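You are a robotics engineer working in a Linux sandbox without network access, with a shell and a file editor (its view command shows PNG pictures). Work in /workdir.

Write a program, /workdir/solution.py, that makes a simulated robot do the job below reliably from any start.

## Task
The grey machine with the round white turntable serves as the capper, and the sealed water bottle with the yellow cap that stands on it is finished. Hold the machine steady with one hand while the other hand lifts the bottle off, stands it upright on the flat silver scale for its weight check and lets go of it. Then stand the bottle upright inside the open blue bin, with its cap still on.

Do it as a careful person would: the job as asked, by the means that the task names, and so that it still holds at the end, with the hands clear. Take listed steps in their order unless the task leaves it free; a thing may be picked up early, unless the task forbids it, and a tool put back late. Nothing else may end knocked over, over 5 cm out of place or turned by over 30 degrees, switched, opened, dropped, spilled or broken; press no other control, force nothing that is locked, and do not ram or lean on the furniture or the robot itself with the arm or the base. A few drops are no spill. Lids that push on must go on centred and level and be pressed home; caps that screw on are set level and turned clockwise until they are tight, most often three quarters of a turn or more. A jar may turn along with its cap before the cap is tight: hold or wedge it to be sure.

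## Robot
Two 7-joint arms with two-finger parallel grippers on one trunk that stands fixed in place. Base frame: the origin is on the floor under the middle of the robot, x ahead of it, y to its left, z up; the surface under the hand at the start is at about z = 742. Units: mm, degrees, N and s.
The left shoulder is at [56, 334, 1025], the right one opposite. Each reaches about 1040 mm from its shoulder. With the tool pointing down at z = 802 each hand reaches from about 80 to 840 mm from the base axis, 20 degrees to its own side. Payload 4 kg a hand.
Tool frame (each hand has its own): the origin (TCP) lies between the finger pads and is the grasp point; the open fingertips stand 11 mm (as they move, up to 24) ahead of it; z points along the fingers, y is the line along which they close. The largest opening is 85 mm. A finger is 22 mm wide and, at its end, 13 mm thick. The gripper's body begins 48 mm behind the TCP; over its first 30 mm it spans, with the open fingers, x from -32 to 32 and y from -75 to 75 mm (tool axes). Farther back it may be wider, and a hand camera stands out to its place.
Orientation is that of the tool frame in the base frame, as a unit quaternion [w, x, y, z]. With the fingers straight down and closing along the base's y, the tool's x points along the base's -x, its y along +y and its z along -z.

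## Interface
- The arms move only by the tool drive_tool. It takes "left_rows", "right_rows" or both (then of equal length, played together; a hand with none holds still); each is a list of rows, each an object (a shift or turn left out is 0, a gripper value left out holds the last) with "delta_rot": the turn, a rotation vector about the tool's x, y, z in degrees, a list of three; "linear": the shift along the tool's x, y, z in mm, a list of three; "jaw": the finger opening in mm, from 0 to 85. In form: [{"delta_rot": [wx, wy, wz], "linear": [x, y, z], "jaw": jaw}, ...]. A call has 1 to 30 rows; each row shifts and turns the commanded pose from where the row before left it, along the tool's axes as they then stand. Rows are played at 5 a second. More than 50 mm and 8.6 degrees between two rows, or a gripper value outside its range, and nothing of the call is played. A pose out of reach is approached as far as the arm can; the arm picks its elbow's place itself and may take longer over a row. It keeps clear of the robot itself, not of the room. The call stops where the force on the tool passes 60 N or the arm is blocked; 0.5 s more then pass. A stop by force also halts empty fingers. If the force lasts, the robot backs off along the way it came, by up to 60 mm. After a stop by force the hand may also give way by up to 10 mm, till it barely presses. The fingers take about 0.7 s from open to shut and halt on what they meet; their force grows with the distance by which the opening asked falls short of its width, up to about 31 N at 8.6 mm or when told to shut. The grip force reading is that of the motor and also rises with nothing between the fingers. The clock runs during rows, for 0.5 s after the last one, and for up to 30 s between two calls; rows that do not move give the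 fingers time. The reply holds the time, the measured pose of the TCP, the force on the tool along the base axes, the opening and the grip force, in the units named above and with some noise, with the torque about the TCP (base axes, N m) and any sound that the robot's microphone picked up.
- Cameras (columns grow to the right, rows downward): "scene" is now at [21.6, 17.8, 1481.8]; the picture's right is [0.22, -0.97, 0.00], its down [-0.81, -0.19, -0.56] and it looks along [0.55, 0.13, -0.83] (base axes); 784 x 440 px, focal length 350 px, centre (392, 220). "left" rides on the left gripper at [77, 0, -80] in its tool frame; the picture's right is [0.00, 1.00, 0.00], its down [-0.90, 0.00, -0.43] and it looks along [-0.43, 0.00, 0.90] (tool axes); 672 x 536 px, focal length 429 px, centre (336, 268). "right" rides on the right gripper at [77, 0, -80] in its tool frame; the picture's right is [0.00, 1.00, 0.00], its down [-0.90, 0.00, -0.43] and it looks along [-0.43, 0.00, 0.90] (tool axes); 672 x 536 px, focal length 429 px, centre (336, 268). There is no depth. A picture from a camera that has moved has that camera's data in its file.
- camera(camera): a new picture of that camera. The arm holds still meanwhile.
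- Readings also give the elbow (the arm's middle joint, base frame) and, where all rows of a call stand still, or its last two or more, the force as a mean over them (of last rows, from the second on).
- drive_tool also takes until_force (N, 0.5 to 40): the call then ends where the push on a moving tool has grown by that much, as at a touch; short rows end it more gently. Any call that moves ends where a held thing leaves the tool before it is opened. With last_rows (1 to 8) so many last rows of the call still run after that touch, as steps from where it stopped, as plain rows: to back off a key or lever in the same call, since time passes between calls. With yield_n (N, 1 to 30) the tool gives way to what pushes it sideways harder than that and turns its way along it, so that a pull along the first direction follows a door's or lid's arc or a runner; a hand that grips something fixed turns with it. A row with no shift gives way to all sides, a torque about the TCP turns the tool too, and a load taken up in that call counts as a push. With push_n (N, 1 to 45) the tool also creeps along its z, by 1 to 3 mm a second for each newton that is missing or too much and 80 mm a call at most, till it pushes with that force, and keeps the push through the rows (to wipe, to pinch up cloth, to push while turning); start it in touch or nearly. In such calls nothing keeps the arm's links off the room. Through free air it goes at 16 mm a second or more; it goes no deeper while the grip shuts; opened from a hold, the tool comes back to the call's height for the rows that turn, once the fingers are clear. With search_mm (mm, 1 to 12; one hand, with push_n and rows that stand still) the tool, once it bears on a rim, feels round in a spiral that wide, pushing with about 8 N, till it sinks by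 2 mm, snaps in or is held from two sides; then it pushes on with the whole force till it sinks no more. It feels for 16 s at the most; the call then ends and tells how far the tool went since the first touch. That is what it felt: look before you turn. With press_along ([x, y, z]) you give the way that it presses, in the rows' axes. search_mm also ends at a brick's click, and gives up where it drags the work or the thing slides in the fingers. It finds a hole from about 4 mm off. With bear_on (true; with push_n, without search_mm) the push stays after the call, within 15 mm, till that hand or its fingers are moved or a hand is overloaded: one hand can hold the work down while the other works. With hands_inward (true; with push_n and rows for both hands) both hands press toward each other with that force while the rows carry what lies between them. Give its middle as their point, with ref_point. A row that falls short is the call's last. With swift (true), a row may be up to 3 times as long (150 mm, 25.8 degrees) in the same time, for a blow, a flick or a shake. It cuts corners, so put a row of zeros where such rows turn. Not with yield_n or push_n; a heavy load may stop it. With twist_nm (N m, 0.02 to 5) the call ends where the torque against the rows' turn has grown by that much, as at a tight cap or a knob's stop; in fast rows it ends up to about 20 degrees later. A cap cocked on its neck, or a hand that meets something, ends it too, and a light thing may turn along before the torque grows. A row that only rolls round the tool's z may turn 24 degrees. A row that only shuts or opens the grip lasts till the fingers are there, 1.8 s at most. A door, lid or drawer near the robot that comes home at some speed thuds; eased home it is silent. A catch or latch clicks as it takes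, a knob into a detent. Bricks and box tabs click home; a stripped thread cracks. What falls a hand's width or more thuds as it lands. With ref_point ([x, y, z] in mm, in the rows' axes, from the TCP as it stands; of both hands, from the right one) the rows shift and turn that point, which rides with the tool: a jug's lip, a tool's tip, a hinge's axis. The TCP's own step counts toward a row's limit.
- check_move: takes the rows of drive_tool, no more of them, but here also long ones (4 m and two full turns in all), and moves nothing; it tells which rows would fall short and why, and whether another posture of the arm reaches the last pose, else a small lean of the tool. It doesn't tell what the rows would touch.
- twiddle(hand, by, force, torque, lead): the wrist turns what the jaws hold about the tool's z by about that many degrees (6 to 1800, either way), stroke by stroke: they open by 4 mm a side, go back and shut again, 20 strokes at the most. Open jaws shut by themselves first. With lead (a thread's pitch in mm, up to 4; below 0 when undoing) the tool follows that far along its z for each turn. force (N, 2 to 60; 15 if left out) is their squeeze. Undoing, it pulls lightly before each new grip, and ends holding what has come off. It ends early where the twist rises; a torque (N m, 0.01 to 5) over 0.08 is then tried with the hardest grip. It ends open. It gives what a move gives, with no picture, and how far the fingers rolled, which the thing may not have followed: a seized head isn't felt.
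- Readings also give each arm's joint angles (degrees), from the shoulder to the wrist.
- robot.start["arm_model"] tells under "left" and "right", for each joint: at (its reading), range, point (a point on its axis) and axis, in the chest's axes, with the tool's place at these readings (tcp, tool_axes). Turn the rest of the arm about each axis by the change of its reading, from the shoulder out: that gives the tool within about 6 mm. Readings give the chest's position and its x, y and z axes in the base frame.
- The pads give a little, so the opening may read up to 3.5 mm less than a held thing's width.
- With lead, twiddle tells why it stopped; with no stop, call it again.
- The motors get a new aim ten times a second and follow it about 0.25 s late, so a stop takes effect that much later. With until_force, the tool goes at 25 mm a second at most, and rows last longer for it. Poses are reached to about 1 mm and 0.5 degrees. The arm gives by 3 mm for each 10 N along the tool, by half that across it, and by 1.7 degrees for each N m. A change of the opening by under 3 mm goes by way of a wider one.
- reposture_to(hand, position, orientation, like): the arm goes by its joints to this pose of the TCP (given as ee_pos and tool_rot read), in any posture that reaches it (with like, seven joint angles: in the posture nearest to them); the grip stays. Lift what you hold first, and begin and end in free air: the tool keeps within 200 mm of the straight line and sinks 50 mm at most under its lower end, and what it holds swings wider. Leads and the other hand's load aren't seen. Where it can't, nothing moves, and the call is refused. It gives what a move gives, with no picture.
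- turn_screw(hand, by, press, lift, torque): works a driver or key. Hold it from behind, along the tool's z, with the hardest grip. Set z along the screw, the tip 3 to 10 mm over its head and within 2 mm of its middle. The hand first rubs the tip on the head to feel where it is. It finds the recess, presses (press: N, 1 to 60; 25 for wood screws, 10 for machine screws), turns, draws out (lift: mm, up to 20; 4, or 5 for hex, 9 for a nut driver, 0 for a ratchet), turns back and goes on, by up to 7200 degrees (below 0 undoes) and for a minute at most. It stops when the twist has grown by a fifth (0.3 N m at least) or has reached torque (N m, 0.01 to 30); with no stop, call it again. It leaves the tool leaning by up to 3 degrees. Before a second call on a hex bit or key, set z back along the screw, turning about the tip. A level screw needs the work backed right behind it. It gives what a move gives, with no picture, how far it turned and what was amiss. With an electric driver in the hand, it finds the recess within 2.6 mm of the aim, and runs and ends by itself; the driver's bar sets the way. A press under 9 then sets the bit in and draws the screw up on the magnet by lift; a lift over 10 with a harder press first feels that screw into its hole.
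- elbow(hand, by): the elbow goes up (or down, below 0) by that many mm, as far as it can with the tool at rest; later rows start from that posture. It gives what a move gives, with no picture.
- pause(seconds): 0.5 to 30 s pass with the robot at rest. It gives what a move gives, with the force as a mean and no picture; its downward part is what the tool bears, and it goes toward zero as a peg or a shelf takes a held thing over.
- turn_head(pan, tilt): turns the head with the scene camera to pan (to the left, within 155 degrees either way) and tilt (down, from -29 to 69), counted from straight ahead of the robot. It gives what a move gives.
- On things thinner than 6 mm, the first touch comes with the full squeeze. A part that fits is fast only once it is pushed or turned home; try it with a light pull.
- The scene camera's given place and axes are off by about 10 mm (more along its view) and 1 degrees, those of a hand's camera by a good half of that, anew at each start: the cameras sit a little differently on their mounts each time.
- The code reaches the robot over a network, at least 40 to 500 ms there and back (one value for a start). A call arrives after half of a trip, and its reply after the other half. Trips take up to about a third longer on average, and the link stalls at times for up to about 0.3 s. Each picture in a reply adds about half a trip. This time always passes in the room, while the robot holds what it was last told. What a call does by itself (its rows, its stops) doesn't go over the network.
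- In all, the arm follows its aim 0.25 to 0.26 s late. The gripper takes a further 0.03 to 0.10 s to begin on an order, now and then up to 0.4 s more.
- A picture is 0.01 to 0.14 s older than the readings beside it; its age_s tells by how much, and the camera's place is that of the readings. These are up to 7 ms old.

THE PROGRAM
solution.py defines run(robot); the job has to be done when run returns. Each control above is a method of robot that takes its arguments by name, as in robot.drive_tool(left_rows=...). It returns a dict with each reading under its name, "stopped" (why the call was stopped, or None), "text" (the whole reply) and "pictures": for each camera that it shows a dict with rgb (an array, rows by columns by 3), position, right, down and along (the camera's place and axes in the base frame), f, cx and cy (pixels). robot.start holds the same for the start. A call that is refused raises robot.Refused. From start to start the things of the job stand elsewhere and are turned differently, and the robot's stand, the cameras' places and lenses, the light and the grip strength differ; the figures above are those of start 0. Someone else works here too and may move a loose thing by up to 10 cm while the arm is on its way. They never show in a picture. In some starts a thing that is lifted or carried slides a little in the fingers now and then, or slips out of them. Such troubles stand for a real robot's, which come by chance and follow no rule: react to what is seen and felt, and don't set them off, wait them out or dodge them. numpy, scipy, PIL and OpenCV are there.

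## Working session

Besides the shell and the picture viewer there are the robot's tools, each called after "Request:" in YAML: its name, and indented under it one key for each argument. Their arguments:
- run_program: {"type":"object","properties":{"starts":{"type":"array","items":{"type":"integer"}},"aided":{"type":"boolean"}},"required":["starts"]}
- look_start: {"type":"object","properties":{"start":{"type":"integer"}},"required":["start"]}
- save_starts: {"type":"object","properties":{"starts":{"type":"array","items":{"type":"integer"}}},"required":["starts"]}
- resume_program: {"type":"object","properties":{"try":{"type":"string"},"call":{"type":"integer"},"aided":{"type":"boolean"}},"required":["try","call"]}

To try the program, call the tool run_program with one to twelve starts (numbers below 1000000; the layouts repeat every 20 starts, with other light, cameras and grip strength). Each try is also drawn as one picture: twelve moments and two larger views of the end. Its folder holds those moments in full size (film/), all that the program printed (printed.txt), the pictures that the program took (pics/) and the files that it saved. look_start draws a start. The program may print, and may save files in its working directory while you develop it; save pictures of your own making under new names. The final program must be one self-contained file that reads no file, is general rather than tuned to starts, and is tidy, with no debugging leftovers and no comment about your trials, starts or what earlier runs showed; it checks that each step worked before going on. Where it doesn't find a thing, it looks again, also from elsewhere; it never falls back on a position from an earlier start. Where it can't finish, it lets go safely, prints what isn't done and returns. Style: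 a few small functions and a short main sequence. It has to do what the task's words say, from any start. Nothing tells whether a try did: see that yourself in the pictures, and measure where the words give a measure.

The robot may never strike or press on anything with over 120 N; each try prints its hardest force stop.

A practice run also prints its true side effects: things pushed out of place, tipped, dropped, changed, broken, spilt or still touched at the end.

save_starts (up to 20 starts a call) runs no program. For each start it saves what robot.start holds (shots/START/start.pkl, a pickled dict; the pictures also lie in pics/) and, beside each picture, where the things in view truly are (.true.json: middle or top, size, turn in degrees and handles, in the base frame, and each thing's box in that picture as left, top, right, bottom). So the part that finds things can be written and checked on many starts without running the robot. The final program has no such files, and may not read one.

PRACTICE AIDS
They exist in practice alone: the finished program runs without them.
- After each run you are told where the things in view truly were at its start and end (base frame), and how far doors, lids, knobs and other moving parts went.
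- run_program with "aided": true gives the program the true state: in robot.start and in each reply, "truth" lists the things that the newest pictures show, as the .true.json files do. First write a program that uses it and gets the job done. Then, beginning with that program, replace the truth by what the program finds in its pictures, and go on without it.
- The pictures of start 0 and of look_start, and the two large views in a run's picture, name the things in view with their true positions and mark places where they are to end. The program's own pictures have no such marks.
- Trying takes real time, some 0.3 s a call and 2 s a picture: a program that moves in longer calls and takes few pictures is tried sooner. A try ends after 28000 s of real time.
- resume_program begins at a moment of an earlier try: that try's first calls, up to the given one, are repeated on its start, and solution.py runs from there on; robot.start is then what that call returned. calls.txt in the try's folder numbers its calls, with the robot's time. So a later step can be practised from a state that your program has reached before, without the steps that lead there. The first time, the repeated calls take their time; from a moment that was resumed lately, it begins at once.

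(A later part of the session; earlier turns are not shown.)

View /workdir/dev/m0.png

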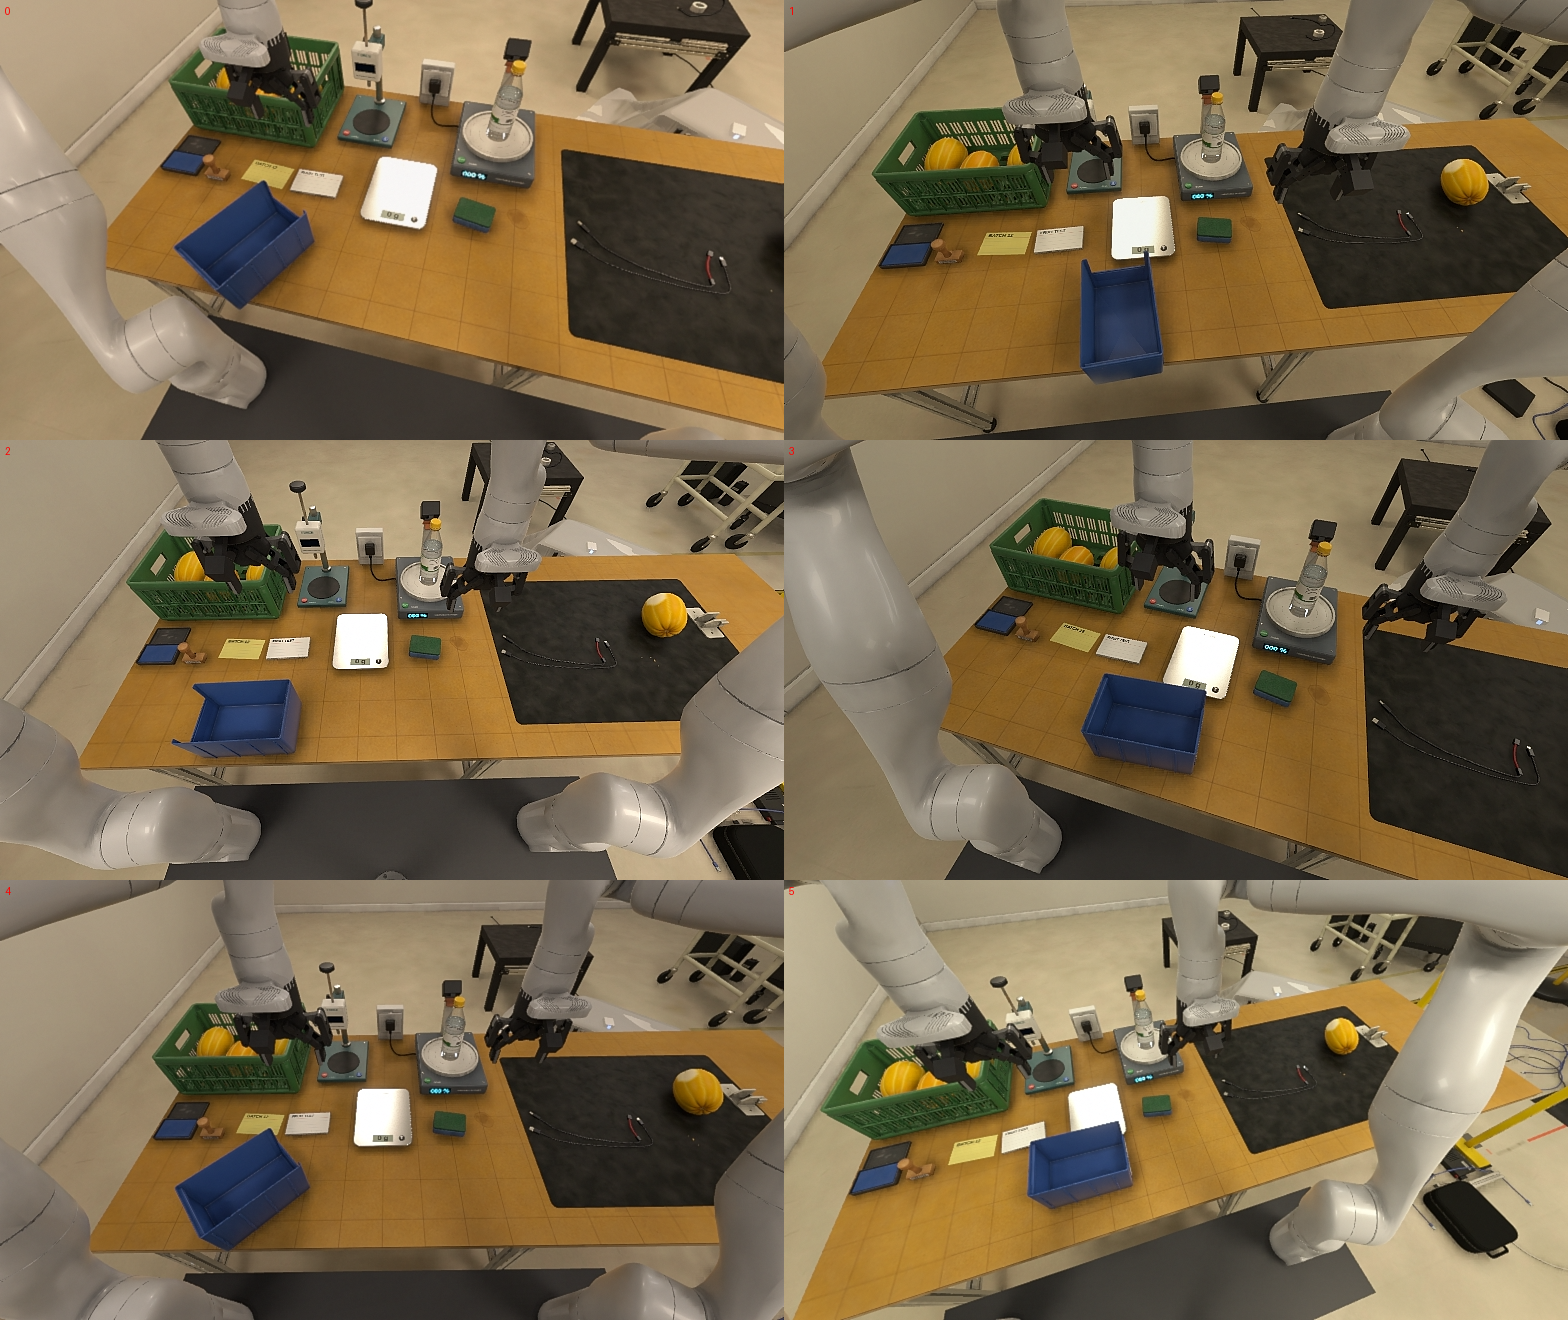

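View /workdir/dev/m1.png

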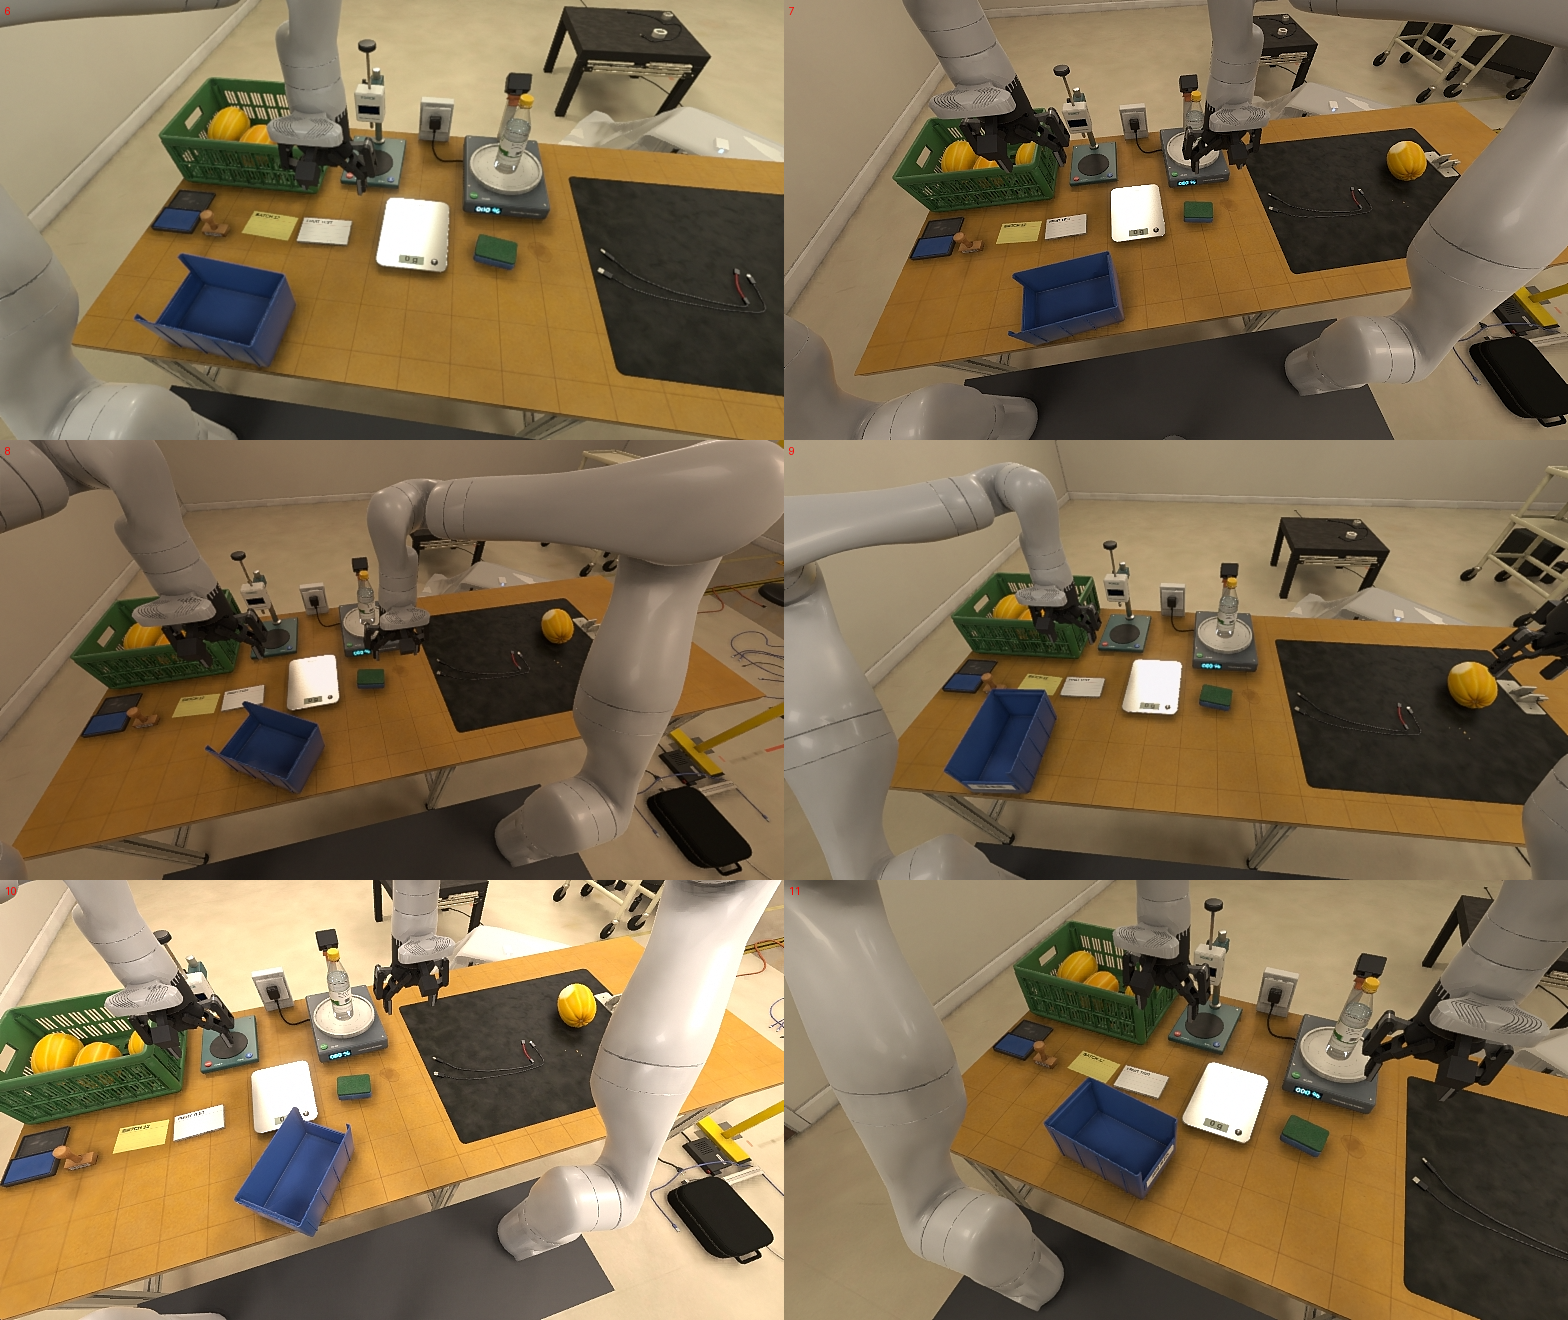

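View /workdir/dev/m2.png

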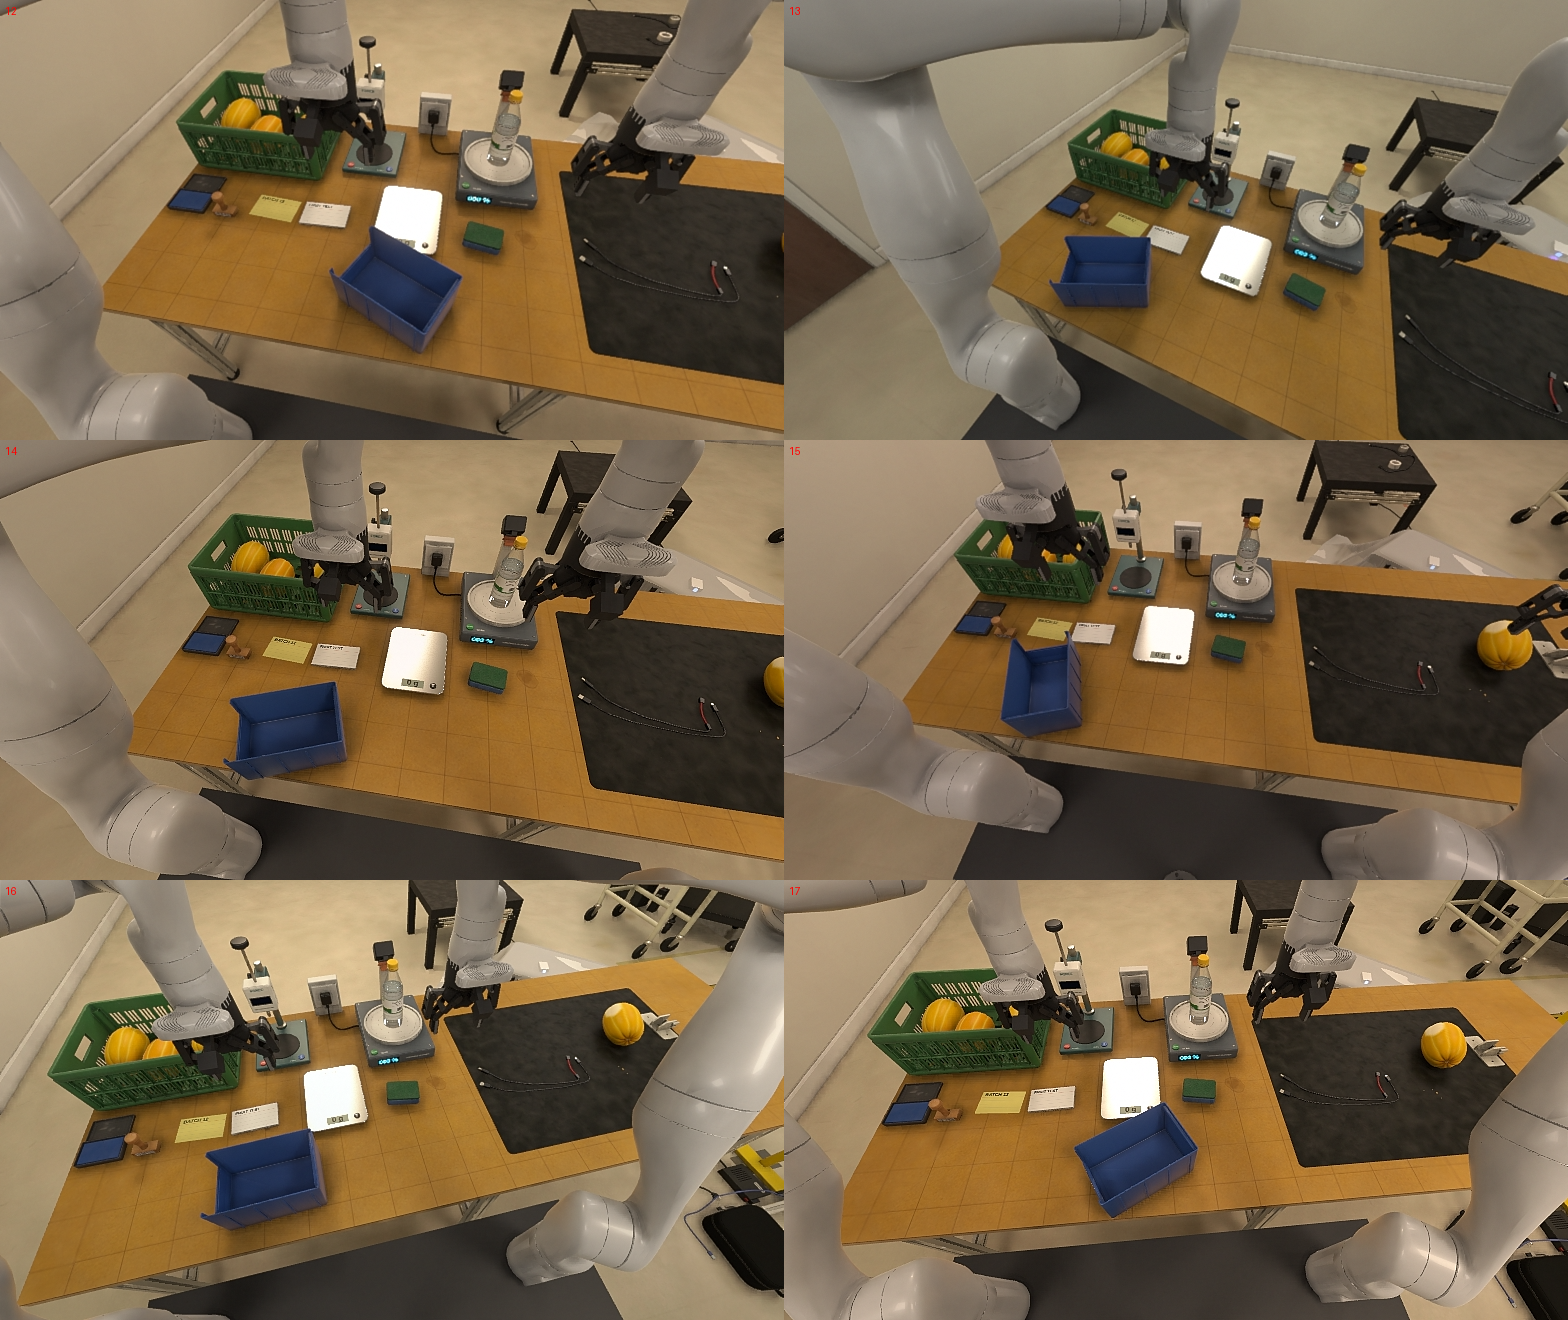

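```bash
cd /workdir; python3 - <<'E'
import json,pickle
from PIL import Image
seen={}
for s in range(20):
    for c in ['scene','left','right']:
        for t in json.load(open(f'shots/{s}/pics/000_{c}.true.json'))['things']:
            if s in (3,4,10,13,19,11) and t['name'] not in seen:
                seen[t['name']]=1; print(s,{k:v for k,v in t.items() if k!='box'})
im=Image.new('RGB',(672*2,536*2))
for i,(s,c) in enumerate([(3,'right'),(10,'right'),(8,'right'),(10,'left')]):
    im.paste(Image.open(f'shots/{s}/pics/000_{c}.png').rotate(180),((i%2)*672,(i//2)*536))
im.save('dev/h.png')
for s in range(20):
    d=pickle.load(open(f'shots/{s}/start.pkl','rb'))
    print(s,d['left_tool_rot'],d['left_joint angles'],d['right_tool_rot'],d['right_joint angles'])
E
```

```text
3 {'name': 'turntable scanner', 'centre': [823.0, -100.0, 874.0], 'size': [297.0, 220.0, 268.0], 'yaw': 180.0, 'tilt': 0, 'foot_top_z': [740.0, 1008.0]}
3 {'name': 'water bottle', 'centre': [810.0, -100.0, 906.0], 'size': [64.0, 64.0, 213.0], 'yaw': 180.0, 'tilt': 0, 'foot_top_z': [799.0, 1012.0]}
3 {'name': 'bench scale pan', 'top': [603.0, 130.0, 758.0], 'size': [146.0, 140.0], 'yaw': -90.0}
3 {'name': 'parts bin', 'top': [337.0, 196.0, 744.0], 'size': [136.0, 221.0], 'yaw': 5.0}
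3 {'name': 'flat plug', 'centre': [528.0, -325.0, 745.0], 'size': [31.0, 14.0, 7.0], 'yaw': -124.0, 'tilt': 0, 'foot_top_z': [742.0, 749.0]}
3 {'name': 'lid', 'centre': [810.0, -100.0, 1009.0], 'size': [32.0, 32.0, 13.0], 'yaw': 180.0, 'tilt': 0, 'foot_top_z': [1003.0, 1016.0]}
3 {'name': 'bench sponge', 'centre': [550.0, -70.0, 756.0], 'corners': [[572.0, -120.0, 743.0], [587.0, -31.0, 743.0], [528.0, -21.0, 757.0], [513.0, -109.0, 769.0]], 'top_z': 772.0}
3 {'name': 'barrel plug', 'centre': [583.0, -343.0, 745.0], 'size': [36.0, 9.0, 7.0], 'yaw': -138.0, 'tilt': 0, 'foot_top_z': [742.0, 749.0]}
3 {'name': 'nut bin', 'centre': [337.0, 196.0, 802.0], 'size': [150.0, 235.0, 125.0], 'yaw': 5.0, 'tilt': 0, 'foot_top_z': [740.0, 865.0], 'handles': [[348.0, 82.0, 805.0]]}
3 {'name': 'scanner run key', 'centre': [697.0, -14.0, 791.0], 'handles': [[697.0, -14.0, 794.0]], 'moves': 'slides', 'axis': [0.0, 0.0, -1.0], 'now': -0.0, 'shut_open': [0.0, 2.0]}
3 {'name': 'bench scale tare button', 'centre': [499.0, 75.0, 759.0], 'handles': [[499.0, 75.0, 761.0]], 'moves': 'slides', 'axis': [0.0, 0.0, -1.0], 'now': -0.0, 'shut_open': [0.0, 2.0]}
3 {'name': 'power lead', 'centre': [507.0, -480.0, 745.0], 'corners': [[487.0, -618.0, 745.0], [570.0, -355.0, 745.0], [570.0, -355.0, 745.0], [483.0, -614.0, 745.0]], 'top_z': 745.0}
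3 {'name': 'bench scale', 'centre': [585.0, 130.0, 749.0], 'size': [170.0, 220.0, 18.0], 'yaw': -90.0, 'tilt': 0, 'foot_top_z': [740.0, 758.0]}
3 {'name': 'gauge plunger', 'centre': [825.0, 275.0, 1063.0], 'handles': [[825.0, 275.0, 1113.0]], 'moves': 'slides', 'axis': [0.0, 0.0, -1.0], 'now': -0.0, 'shut_open': [0.0, 85.0]}
3 {'name': 'scanner platter', 'centre': [810.0, -100.0, 796.0], 'moves': 'turns', 'axis': [0.0, 0.0, 1.0], 'pivot': [810.0, -100.0, 791.0], 'now': -0.0, 'shut_open': [0.0, 360.0]}
3 {'name': 'data lead', 'centre': [486.0, -519.0, 744.0], 'corners': [[478.0, -649.0, 744.0], [544.0, -656.0, 745.0], [520.0, -338.0, 745.0], [520.0, -338.0, 745.0]], 'top_z': 745.0}
4 {'name': 'pad of test slips', 'centre': [565.0, 260.0, 744.0], 'size': [127.0, 76.0, 9.0], 'yaw': -88.0, 'tilt': 0, 'foot_top_z': [740.0, 749.0]}
10 {'name': 'gauge zero key', 'centre': [759.0, 215.0, 761.0], 'handles': [[759.0, 215.0, 764.0]], 'moves': 'slides', 'axis': [0.0, 0.0, -1.0], 'now': -0.0, 'shut_open': [0.0, 2.0]}
10 {'name': 'gauge power key', 'centre': [759.0, 335.0, 761.0], 'handles': [[759.0, 335.0, 764.0]], 'moves': 'slides', 'axis': [0.0, 0.0, -1.0], 'now': -0.0, 'shut_open': [0.0, 2.0]}
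19 {'name': 'batch slip', 'centre': [570.0, 460.0, 740.0], 'corners': [[603.0, 394.0, 740.0], [612.0, 521.0, 740.0], [537.0, 526.0, 740.0], [528.0, 399.0, 740.0]], 'top_z': 741.0}
19 {'name': 'force gauge', 'centre': [845.0, 225.0, 871.0], 'size': [210.0, 170.0, 262.0], 'yaw': 180.0, 'tilt': 0, 'foot_top_z': [740.0, 1002.0]}
0 [0.001, 0.0, 1.0, 0.0] [-48.5, 40.2, -97.3, 87.0, 40.2, 96.9, 134.9] [0.0, 0.0, 1.0, 0.0] [-18.1, 23.3, 28.7, 71.6, -11.0, 87.8, -134.7]
1 [0.0, 0.0, 1.0, 0.0] [14.8, 19.8, -23.0, 68.7, 7.6, 92.9, 143.9] [0.001, 0.001, 1.0, 0.0] [125.3, -31.6, 73.5, 93.4, 30.4, 95.6, 128.8]
2 [0.0, 0.0, 1.0, 0.0] [-5.6, 9.3, -29.8, 80.8, 4.6, 91.0, 156.2] [0.001, 0.0, 1.0, 0.001] [-17.7, 19.5, -55.8, 88.2, 16.3, 80.8, 140.9]
3 [0.001, 0.0, 1.0, -0.001] [-18.0, 19.4, -59.3, 77.6, 16.6, 92.1, 140.8] [0.0, 0.001, 1.0, 0.0] [-20.6, 30.6, -59.4, 78.8, 26.1, 85.0, 142.6]
4 [0.0, 0.0, 1.0, 0.0] [5.6, 12.7, -22.8, 76.9, 4.9, 91.4, 152.3] [0.001, 0.001, 1.0, 0.0] [-30.7, 29.2, -68.1, 79.7, 26.9, 88.7, 144.7]
5 [0.0, 0.0, 1.0, 0.0] [4.7, 12.4, -23.3, 77.5, 4.9, 91.1, 152.6] [0.0, 0.0, 1.0, 0.0] [-26.7, 21.9, -68.8, 87.0, 20.5, 85.1, 137.6]
6 [0.0, 0.0, 1.0, 0.0] [-4.8, 17.4, -39.3, 87.0, 11.1, 79.5, 144.8] [0.0, 0.0, 1.0, 0.0] [-39.3, 4.5, 4.5, 84.1, -0.4, 91.3, -136.2]
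7 [0.001, 0.001, 1.0, -0.001] [-12.1, 16.5, -49.0, 75.3, 12.4, 93.5, 145.2] [0.0, 0.001, 1.0, 0.0] [-9.2, 17.6, -45.1, 84.8, 12.5, 82.7, 143.8]
8 [0.0, 0.0, 1.0, 0.0] [-4.7, 10.5, -30.6, 81.1, 5.3, 89.8, 154.5] [0.0, 0.0, 1.0, 0.0] [2.3, 22.5, -38.5, 84.6, 14.1, 77.7, 138.4]
9 [0.0, 0.0, 1.0, 0.0] [-33.4, 41.6, -76.5, 78.1, 40.2, 90.1, 141.4] [0.0, 0.0, 1.0, 0.0] [-17.1, 23.4, 29.5, 71.6, -11.3, 87.8, -135.0]
10 [0.0, 0.0, 1.0, 0.0] [-12.7, 28.8, -48.5, 76.8, 21.2, 83.6, 145.5] [0.0, 0.0, 1.0, 0.0] [-12.7, 26.2, -44.3, 78.3, 18.1, 82.7, 149.1]
11 [0.0, 0.0, 1.0, 0.0] [-5.2, 18.6, -23.6, 80.0, 7.4, 82.9, 161.9] [0.0, 0.001, 1.0, 0.0] [4.3, 18.6, -32.9, 77.8, 10.0, 86.5, 143.5]
12 [0.001, 0.001, 1.0, -0.001] [-11.2, 17.7, -50.2, 74.3, 13.5, 93.9, 143.4] [0.001, 0.001, 1.0, 0.0] [-33.8, 30.7, -73.1, 80.5, 29.2, 89.7, 143.0]
13 [0.0, 0.0, 1.0, 0.0] [-9.4, 12.8, -38.5, 85.2, 8.0, 84.7, 150.8] [0.0, 0.0, 1.0, 0.0] [-14.0, 24.9, -43.5, 79.0, 17.0, 82.7, 151.0]
14 [0.0, 0.0, 1.0, 0.0] [4.6, 16.3, -28.7, 80.4, 7.8, 85.3, 147.0] [0.0, 0.001, 1.0, 0.0] [-17.3, 15.8, -52.7, 79.0, 12.5, 91.1, 145.9]
15 [0.0, 0.001, 1.0, 0.0] [-1.6, 4.1, -17.3, 84.9, 1.2, 91.2, 164.4] [0.0, 0.0, 1.0, 0.0] [-17.5, 24.0, 29.3, 76.8, -11.6, 82.1, -133.8]
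16 [0.0, 0.0, 1.0, 0.0] [-0.5, 16.9, -35.0, 82.9, 9.7, 83.3, 145.6] [0.001, 0.001, 1.0, 0.0] [-31.3, 28.2, -65.4, 83.4, 25.6, 84.5, 146.1]
17 [0.0, 0.001, 1.0, 0.0] [-19.4, 32.9, -61.3, 78.9, 28.6, 84.5, 139.6] [0.001, 0.001, 1.0, 0.0] [-31.0, 30.5, -70.6, 79.3, 28.6, 89.6, 143.0]
18 [0.0, 0.0, 1.0, 0.0] [-9.3, 11.7, -37.3, 81.3, 7.0, 89.4, 152.5] [0.0, 0.0, 1.0, 0.0] [-28.2, 4.5, 13.0, 90.1, -1.0, 85.5, -138.7]
19 [0.0, 0.0, 1.0, 0.0] [-7.4, 18.4, -24.2, 85.5, 7.6, 77.8, 162.7] [0.001, 0.0, 1.0, 0.001] [-21.0, 18.1, -58.7, 84.1, 15.5, 86.3, 142.6]
```

View /workdir/dev/h.png

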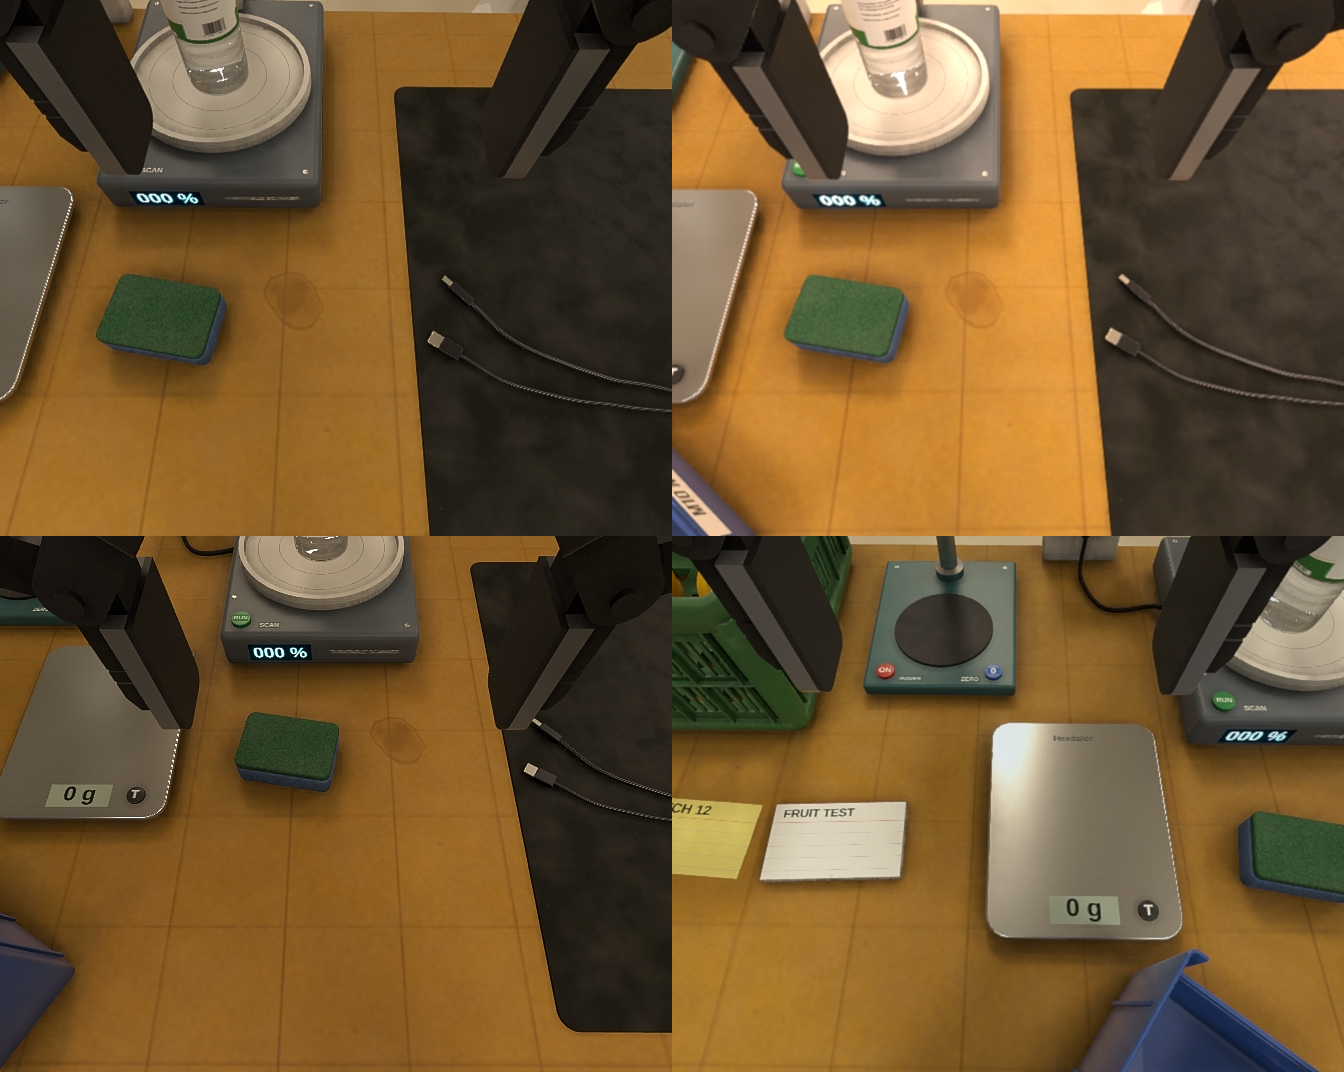

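```bash
cd /workdir; cat > dev/kin.py <<'E'
import pickle,numpy as np
from scipy.spatial.transform import Rotation as Rot
from scipy.optimize import least_squares
d=pickle.load(open('/workdir/shots/0/start.pkl','rb'))
CH=np.array([0,0,1025.])
def fk(h,q,full=False):
    m=d['arm_model'][h]; R=np.eye(3); t=np.zeros(3); pts=[]
    for a,p,q0,qi in zip(m['axis'],m['point'],m['at'],q):
        p=np.array(p); a=np.array(a); a=a/np.linalg.norm(a)
        pts.append(R@p+t+CH)
        Ri=Rot.from_rotvec(a*np.radians(qi-q0)).as_matrix()
        t=t+R@(p-Ri@p); R=R@Ri
    P=R@np.array(m['tcp'])+t+CH; M=R@np.array(m['tool_axes']).T
    return (P,M,pts) if full else (P,M)
def ori(az,pitch,cam_up=True):
    a,p=np.radians([az,pitch])
    z=np.array([np.cos(a)*np.cos(p),np.sin(a)*np.cos(p),-np.sin(p)])
    y=np.array([np.sin(a),-np.cos(a),0])*(1 if cam_up else -1)
    return np.c_[np.cross(y,z),y,z]
def ik(h,P,M,q0,w=0.02):
    rg=np.array(d['arm_model'][h]['range'])
    q0=np.clip(q0,rg[:,0]+3,rg[:,1]-3)
    def f(q):
        p,m=fk(h,q)
        return np.r_[p-P,Rot.from_matrix(m@M.T).as_rotvec()*300,w*(q-q0)]
    r=least_squares(f,q0,bounds=(rg[:,0]+2,rg[:,1]-2))
    return r.x,np.linalg.norm(r.fun[:6])
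if __name__=='__main__':
    np.set_printoptions(precision=0,suppress=True,linewidth=150)
    print(fk('left',d['left_joint angles']))
    q0=np.array([0,40,-30,70,10,30,-20.])
    for b in [(810,-100),(860,-200),(860,-100)]:
        for az in (-30,-45,-60):
            for pitch,z in ((0,900),(15,900),(25,990)):
                q,e=ik('left',np.array([*b,z]),ori(az,pitch),q0)
                print(b,az,pitch,q,round(e,1),fk('left',q,1)[2][3])
    print('scale')
    for b in [(603,30),(653,30),(653,130)]:
        for az in (-30,):
            for pitch,z in ((15,860),(90,960),(90,1040),(90,1120),(70,960),(70,1120)):
                q,e=ik('left',np.array([*b,z]),ori(az,pitch),q0)
                print(b,az,pitch,z,q,round(e,1),fk('left',q,1)[2][3])
    print('bin')
    for b in [(300,393),(383,469),(328,56),(298,208)]:
        for az in (-30,):
            for pitch,z in ((90,950),(90,1110),(70,950),(70,1110),(60,950),(60,1110)):
                q,e=ik('left',np.array([*b,z]),ori(az,pitch),np.array([0,10,-30,90,10,80,-20.]))
                print(b,az,pitch,z,q,round(e,1),fk('left',q,1)[2][3])
E
python3 dev/kin.py
```

```text
(array([ 444.,  313., 1083.]), array([[-1.,  0.,  0.],
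       [ 0.,  1., -0.],
       [-0., -0., -1.]]))
(810, -100) -30 0 [ 21.  71. -15.  79.   4. -59.  12.] 0.0 [ 433.  191. 1161.]
(810, -100) -30 15 [ 25.  62.  -8.  80.  -1. -37.   8.] 0.0 [ 397.  175. 1224.]
(810, -100) -30 25 [30. 50.  2. 74.  7. -9. -8.] 0.0 [ 341.  171. 1295.]
(810, -100) -45 0 [  7.  76. -29.  75.  36. -49.   6.] 0.0 [ 465.  289. 1132.]
(810, -100) -45 15 [  8.  67. -29.  75.  33. -28.   3.] 0.0 [ 444.  285. 1192.]
(810, -100) -45 25 [  5.  58. -38.  69.  33.  -0.   3.] 0.0 [ 414.  304. 1252.]
(810, -100) -60 0 [  3.  79. -28.  62.  70. -47. -23.] 0.0 [ 472.  314. 1110.]
(810, -100) -60 15 [  6.  70. -22.  63.  81. -35. -42.] 0.0 [ 452.  292. 1174.]
(810, -100) -60 25 [ -5.  72. -67.  57.  26.  21.  40.] 0.0 [ 457.  371. 1159.]
(860, -200) -30 0 [ 31.  80. -12.  51.  -4. -42.  15.] 0.0 [ 419.  124. 1101.]
(860, -200) -30 15 [ 37.  72.   7.  52. -11. -19.   3.] 0.0 [ 381.   91. 1155.]
(860, -200) -30 25 [ 35.  64.   2.  42.  22.   9. -25.] 0.0 [ 371.  115. 1209.]
(860, -200) -45 0 [ 19.  83. -25.  48.  36. -36.  -3.] 0.0 [ 455.  197. 1080.]
(860, -200) -45 15 [ 18.  77. -32.  48.  39. -13.  -3.] 0.0 [ 452.  211. 1122.]
(860, -200) -45 25 [ 19.  70. -38.  38.  25.  15.  12.] 0.0 [ 435.  209. 1174.]
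(860, -200) -60 0 [ 20.  87. -10.  32.  66. -43. -47.] 0.0 [ 457.  193. 1047.]
(860, -200) -60 15 [ 10.  93. -81.  31.  19.  20.  68.] 0.0 [ 476.  266. 1012.]
(860, -200) -60 25 [ 18.  79. -52.  17.   5.  38.  52.] 0.0 [ 454.  211. 1113.]
(860, -100) -30 0 [ 20.  75. -16.  68.   8. -51.  11.] 0.0 [ 444.  199. 1137.]
(860, -100) -30 15 [ 24.  66.  -7.  68.   3. -29.   5.] 0.0 [ 414.  180. 1196.]
(860, -100) -30 25 [ 26.  56.  -4.  61.  16.  -2. -12.] 0.0 [ 376.  185. 1262.]
(860, -100) -45 0 [  7.  79. -29.  62.  44. -42.  -3.] 0.0 [ 470.  284. 1106.]
(860, -100) -45 15 [  5.  73. -36.  62.  46. -18.  -3.] 0.0 [ 461.  299. 1149.]
(860, -100) -45 25 [  4.  66. -47.  55.  31.  10.  14.] 0.0 [ 441.  308. 1201.]
(860, -100) -60 0 [  9.  82. -16.  46.  72. -50. -40.] 0.0 [ 473.  273. 1084.]
(860, -100) -60 15 [ -4.  93. -85.  46.  27.  20.  65.] 0.0 [ 479.  370. 1007.]
(860, -100) -60 25 [  2.  75. -64.  38.  15.  32.  52.] 0.0 [ 466.  328. 1136.]
scale
(603, 30) -30 15 860 [ 17.  59. -14. 128.   2. -80.  13.] 0.0 [ 405.  231. 1244.]
(603, 30) -30 90 960 [ 19.  50. -25.  50.  19.  84.  -8.] 0.0 [ 362.  230. 1300.]
(603, 30) -30 90 1040 [ 22.  49. -25.  35.  19.  98.  -6.] 0.0 [ 355.  218. 1303.]
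(603, 30) -30 90 1120 [ 29.  51.  -2.  13.   2. 115.   1.] 7.5 [ 351.  178. 1288.]
(603, 30) -30 70 960 [ 13.  36. -27.  81.  22.  48. -15.] 0.0 [ 299.  283. 1368.]
(603, 30) -30 70 1120 [ 14.  31. -30.  58.  18.  74.  -9.] 0.0 [ 272.  285. 1386.]
(653, 30) -30 15 860 [ 13.  59. -15. 120.   6. -71.  13.] 0.0 [ 411.  254. 1245.]
(653, 30) -30 90 960 [ 21.  58. -23.  31.  19.  93.  -3.] 0.0 [ 393.  206. 1251.]
(653, 30) -30 90 1040 [ 27.  62.  -1.   4.   1. 113.   3.] 3.5 [ 395.  168. 1221.]
(653, 30) -30 90 1120 [ 27.  56.  -4.   5.   4. 115.   3.] 32.4 [ 374.  179. 1261.]
(653, 30) -30 70 960 [ 13.  41. -27.  70.  22.  53. -10.] 0.0 [ 331.  276. 1343.]
(653, 30) -30 70 1120 [ 16.  38. -28.  45.  19.  80.  -5.] 0.0 [ 312.  266. 1356.]
(653, 130) -30 15 860 [ -7.  60. -20. 125.  20. -71.  18.] 0.0 [ 420.  377. 1238.]
(653, 130) -30 90 960 [ 10.  50. -25.  48.  19.  85.   2.] 0.0 [ 379.  282. 1295.]
(653, 130) -30 90 1040 [ 12.  50. -24.  33.  19.  99.   5.] 0.0 [ 375.  268. 1297.]
(653, 130) -30 90 1120 [ 18.  52.  -2.  12.   2. 115.  11.] 10.4 [ 376.  231. 1285.]
(653, 130) -30 70 960 [ -1.  37. -30.  79.  20.  49.  -1.] 0.0 [ 313.  340. 1361.]
(653, 130) -30 70 1120 [  1.  33. -32.  56.  16.  75.   3.] 0.0 [ 286.  331. 1380.]
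bin
(300, 393) -30 90 950 [-23.  -0.  -7. 127.  -0.  54.  45.] 0.0 [  54.  333. 1446.]
(300, 393) -30 90 1110 [-12.  -9.   2. 103.   0.  86.  44.] 0.0 [  -5.  321. 1441.]
(300, 393) -30 70 950 [-15.  -8.  21. 138. -22.  44.  81.] 0.0 [   1.  321. 1442.]
(300, 393) -30 70 1110 [ 11. -23.  29. 113.  -4.  74.  49.] 0.0 [ -95.  365. 1414.]
(300, 393) -30 60 950 [-23.  -7.  27. 142. -38.  45. 108.] 0.1 [  10.  315. 1443.]
(300, 393) -30 60 1110 [ 35. -38.  39. 118.   8.  67.  31.] 0.0 [-147.  484. 1357.]
(383, 469) -30 90 950 [-41.  14. -22. 111.   6.  56.  47.] 0.0 [ 131.  400. 1434.]
(383, 469) -30 90 1110 [-33.   6. -11.  89.   1.  86.  52.] 0.0 [  91.  356. 1444.]
(383, 469) -30 70 950 [-53.   9. -14. 121. -23.  45.  85.] 0.0 [  93.  383. 1441.]
(383, 469) -30 70 1110 [-32.  -2.   7. 100. -19.  75.  74.] 0.0 [  48.  328. 1446.]
(383, 469) -30 60 950 [-59.   9. -11. 126. -40.  46. 107.] 0.0 [  90.  391. 1440.]
(383, 469) -30 60 1110 [-33.  -3.  15. 105. -30.  73.  86.] 0.0 [  39.  323. 1445.]
(328, 56) -30 90 950 [ 18.  20. -36. 105.  14.  59. -30.] 0.0 [ 198.  292. 1421.]
(328, 56) -30 90 1110 [ 15.  13. -39.  83.   8.  87. -24.] 0.0 [ 148.  313. 1436.]
(328, 56) -30 70 950 [ 18.   8. -37. 123.  24.  34. -42.] 0.0 [ 117.  319. 1442.]
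(328, 56) -30 70 1110 [  9.  -4. -39. 101.   4.  63. -19.] 0.0 [  29.  342. 1445.]
(328, 56) -30 60 950 [ 21.   5. -36. 132.  45.  22. -65.] 0.0 [  91.  325. 1445.]
(328, 56) -30 60 1110 [ 10. -11. -35. 110.   2.  50. -18.] 0.0 [ -24.  352. 1437.]
(298, 208) -30 90 950 [ -3.   3. -31. 124.   2.  54.   1.] 0.0 [  80.  337. 1445.]
(298, 208) -30 90 1110 [ -0.  -6. -23. 100.  -2.  86.   7.] 0.0 [  12.  336. 1443.]
(298, 208) -30 70 950 [  9. -11. -12. 140. -10.  32.  16.] 0.0 [ -23.  349. 1437.]
(298, 208) -30 70 1110 [ 11. -21.  -8. 114.  -7.  68.  13.] 0.0 [ -90.  366. 1417.]
(298, 208) -30 60 950 [-64. -35. -45. 143. -57.  57.  81.] 18.3 [ -53.  115. 1369.]
(298, 208) -30 60 1110 [ 19. -28.  -1. 122.  -6.  57.  11.] 0.0 [-128.  401. 1395.]
```

```bash
cd /workdir; cat > dev/lib0.py <<'E'
import numpy as np, cv2, pickle
from scipy.spatial.transform import Rotation as Rot
np.set_printoptions(precision=1,suppress=True,linewidth=150)
def ori(az,pitch,cam_up=True):
    a,p=np.radians([az,pitch])
    z=np.array([np.cos(a)*np.cos(p),np.sin(a)*np.cos(p),-np.sin(p)])
    y=np.array([np.sin(a),-np.cos(a),0])*(1 if cam_up else -1)
    return np.c_[np.cross(y,z),y,z]
def quat(M):
    return np.roll(Rot.from_matrix(M).as_quat(),1).tolist()
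class Rig:
    def __init__(s,robot): s.robot=robot; s.r=robot.start; s.log=[]
    def pose(s,h):
        return np.array(s.r[h+'_ee_pos']),Rot.from_quat(np.roll(s.r[h+'_tool_rot'],-1)).as_matrix()
    def call(s,name,**k):
        s.r=getattr(s.robot,name)(**k); s.log.append((name,k,s.r))
        return s.r
    def show(s,h,tag=''):
        r=s.r
        print(tag,h,'t',r['t'],r[h+'_ee_pos'],'F',r[h+'_force'],'T',r[h+'_torque'],'open',r[h+'_opening'],r[h+'_grip_force'],'q',r[h+'_joint angles'],'stop',r['stopped'],list(r['pictures']))
    def rows(s,h,P,M=None,step=40,jaw=None):
        p,m=s.pose(h); M=m if M is None else M
        w=Rot.from_matrix(m.T@M).as_rotvec()
        n=int(max(1,np.ceil(np.linalg.norm(P-p)/step),np.ceil(np.degrees(np.linalg.norm(w))/8)))
        out=[]
        for i in range(n):
            mi=m@Rot.from_rotvec(w*i/n).as_matrix()
            row={'linear':(mi.T@(P-p)/n).tolist(),'delta_rot':np.degrees(w/n).tolist()}
            if jaw is not None: row['jaw']=jaw
            out.append(row)
        return out
    def move(s,h,P,M=None,step=40,jaw=None,**k):
        rows=s.rows(h,np.array(P,float),M,step,jaw)
        for i in range(0,len(rows),30):
            s.call('drive_tool',**{h+'_rows':rows[i:i+30]},**k)
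            if s.r['stopped']: break
        s.show(h,'move'); return s.r
    def jaw(s,h,w,n=1):
        s.call('drive_tool',**{h+'_rows':[{'jaw':w}]*n}); s.show(h,'jaw')
    def cam(s,c):
        return s.call('camera',camera=c)['pictures'][c]
    def save(s):
        pickle.dump(s.log,open('log.pkl','wb'))
def truth(r,name):
    for t in r.get('truth',[]):
        if t['name']==name: return t
E
cat > dev/e1.py <<'E'
def run(robot):
    g=Rig(robot)
    print(robot.start.keys()); print(type(robot.start['truth']))
    b=np.array(truth(robot.start,'water bottle')['centre'])
    M=ori(-30,25); z=M[:,2]
    neck=np.array([b[0],b[1],995])
    g.call('reposture_to',hand='left',position=(neck-260*z).tolist(),orientation=quat(M),like=[20,20,0,110,0,-10,0]); g.show('left'); print(g.r['text'])
    g.cam('left'); g.cam('scene')
    Mr=ori(20,60)
    g.call('reposture_to',hand='right',position=[b[0]-200,b[1]-150,950],orientation=quat(Mr),like=[0,40,0,90,0,30,0]); g.show('right')
    g.cam('right')
    g.move('left',neck-140*z,M); print(g.r['text']); g.cam('left')
    M0=ori(-30,0)
    g.move('left',np.array([b[0],b[1],900])-130*M0[:,2],M0); g.cam('left')
    g.move('left',np.array([b[0],b[1],930])-70*M0[:,2],M0); g.cam('left'); g.cam('scene')
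    print(g.r.get('truth'))
    g.save()
E
cat dev/lib0.py dev/e1.py > solution.py
```

```text
(no output)
```

Request:
run_program:
  starts: [0]
  aided: true

```text
start 0: the program crashed; ended at 18 s after 5 calls; force stops 0; side effects: none; picture: runs/002_start0/film.png
truly, at the start (base frame, mm): turntable scanner middle [823.0, -100.0, 874.0], turned 180.0 degrees; water bottle middle [810.0, -100.0, 906.0], turned 180.0 degrees; bench scale pan top [603.0, 130.0, 758.0], turned -90.0 degrees; parts bin top [320.0, 415.0, 744.0], turned 64.0 degrees; nut bin middle [320.0, 415.0, 802.0], turned 64.0 degrees; lead sleeve middle [495.0, -617.0, 745.0], turned -177.0 degrees; red lead middle [534.0, -620.0, 745.0]; data lead middle [486.0, -519.0, 744.0]; data lead plug middle [556.0, -655.0, 745.0], turned -179.0 degrees; pad of test slips middle [565.0, 360.0, 744.0], turned -88.0 degrees; power lead plug middle [572.0, -632.0, 745.0], turned 157.0 degrees; power lead middle [507.0, -480.0, 745.0]; gauge plunger middle [825.0, 275.0, 1063.0], slid to -0.0 (shut 0.0, open 85.0); bench scale middle [585.0, 130.0, 749.0], turned -90.0 degrees; bench scale tare button middle [499.0, 75.0, 759.0], slid to -0.0 (shut 0.0, open 2.0); batch slip middle [570.0, 510.0, 740.0]
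truly, at the end (base frame, mm): turntable scanner middle [823.0, -100.0, 874.0], turned 180.0 degrees; water bottle middle [810.0, -100.0, 906.0], turned 180.0 degrees; bench scale pan top [603.0, 130.0, 758.0], turned -90.0 degrees; barrel plug middle [583.0, -343.0, 745.0], turned -138.0 degrees; flat plug middle [528.0, -325.0, 745.0], turned -124.0 degrees; lid middle [810.0, -100.0, 1009.0], turned 180.0 degrees; bench sponge middle [550.0, -70.0, 756.0]; scanner platter middle [810.0, -100.0, 796.0], turned to -0.0 degrees (shut 0.0, open 360.0); scanner run key middle [697.0, -14.0, 791.0], slid to -0.0 (shut 0.0, open 2.0); power lead middle [507.0, -480.0, 745.0]; gauge plunger middle [825.0, 275.0, 1063.0], slid to -0.0 (shut 0.0, open 85.0); lens flap middle [919.0, -100.0, 945.0], turned to 0.0 degrees (shut 0.0, open 120.0); data lead middle [486.0, -519.0, 744.0]; bench scale tare button middle [499.0, 75.0, 759.0], slid to -0.0 (shut 0.0, open 2.0); bench scale middle [585.0, 130.0, 749.0], turned -90.0 degrees; gauge zero key middle [759.0, 215.0, 761.0], slid to -0.0 (shut 0.0, open 2.0)
truly, parts that move: gauge plunger slides from 0 (shut) to 85 (open) mm: -0 at the start, -0 to -0 on the way, -0 at the end; bench scale tare button slides from 0 (shut) to 2 (open) mm: -0 at the start, -0 to -0 on the way, -0 at the end; scanner run key slides from 0 (shut) to 2 (open) mm: -0 at the start, -0 to -0 on the way, -0 at the end; lens flap turns from 0 (shut) to 120 (open) degrees: 0 at the start, 0 to 0 on the way, 0 at the end; scanner platter turns from 0 (shut) to 360 (open) degrees: -0 at the start, -0 to -0 on the way, -0 at the end; gauge zero key slides from 0 (shut) to 2 (open) mm: -0 at the start, -0 to -0 on the way, -0 at the end
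dict_keys(['stopped', 'text', 't', 'left_ee_pos', 'left_tool_rot', 'left_force', 'left_torque', 'left_opening', 'left_grip_force', 'left_joint angles', 'left_elbow', 'right_ee_pos', 'right_tool_rot', 'right_force', 'right_torque', 'right_opening', 'right_grip_force', 'right_joint angles', 'right_elbow', 'chest position', 'chest axes', 'head pan, tilt', 'truth', 'pictures', 'arm_model'])
<class 'list'>
 left t 8.0 [605.9, 17.6, 1105.1] F [0.6, -1.0, -0.3] T [0.02, 0.02, 0.05] open 85.1 0.1 q [23.4, 14.6, -7.5, 114.4, -5.9, -14.1, 7.1] stop None []
t: 8.0
left_ee_pos: [605.9, 17.6, 1105.1]
left_tool_rot: [0.138, 0.815, -0.217, 0.52]
left_force: [0.6, -1.0, -0.3]
left_torque: [0.02, 0.02, 0.05]
left_opening: 85.1
left_grip_force: 0.1
left_joint angles: [23.4, 14.6, -7.5, 114.4, -5.9, -14.1, 7.1]
left_elbow: [160.6, 292.4, 1429.1]
right_ee_pos: [445.0, -606.8, 1086.7]
right_tool_rot: [0.0, 0.0, 1.0, 0.0]
right_force: [-0.4, 0.0, -0.9]
right_torque: [0.0, -0.01, 0.0]
right_opening: 85.4
right_grip_force: 0.1
right_joint angles: [-18.1, 23.3, 28.8, 71.6, -11.0, 87.7, -134.8]
right_elbow: [220.6, -387.7, 1408.7]
chest position: [0.1, 0.0, 1024.9]
chest axes: [[1.0, 0.0, 0.0], [0.0, 1.0, 0.0], [0.0, 0.0, 1.0]]
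head pan, tilt: [13.0, 55.9]
 right t 17.2 [609.9, -249.5, 950.0] F [-0.3, 0.1, -0.3] T [0.04, -0.04, -0.01] open 85.4 0.1 q [-9.8, 23.7, -18.3, 105.7, -0.4, 22.6, 15.0] stop None []
Traceback (most recent call last):
  File "solution.py", line 58, in run
    g.move('left',neck-140*z,M); print(g.r['text']); g.cam('left')
    ~~~~~~^^^^^^^^^^^^^^^^^^^^^
  File "solution.py", line 33, in move
    rows=s.rows(h,np.array(P,float),M,step,jaw)
  File "solution.py", line 22, in rows
    p,m=s.pose(h); M=m if M is None else M
        ~~~~~~^^^
  File "solution.py", line 14, in pose
    return np.array(s.r[h+'_ee_pos']),Rot.from_quat(np.roll(s.r[h+'_tool_rot'],-1)).as_matrix()
                    ~~~^^^^^^^^^^^^^
KeyError: 'left_ee_pos'
```

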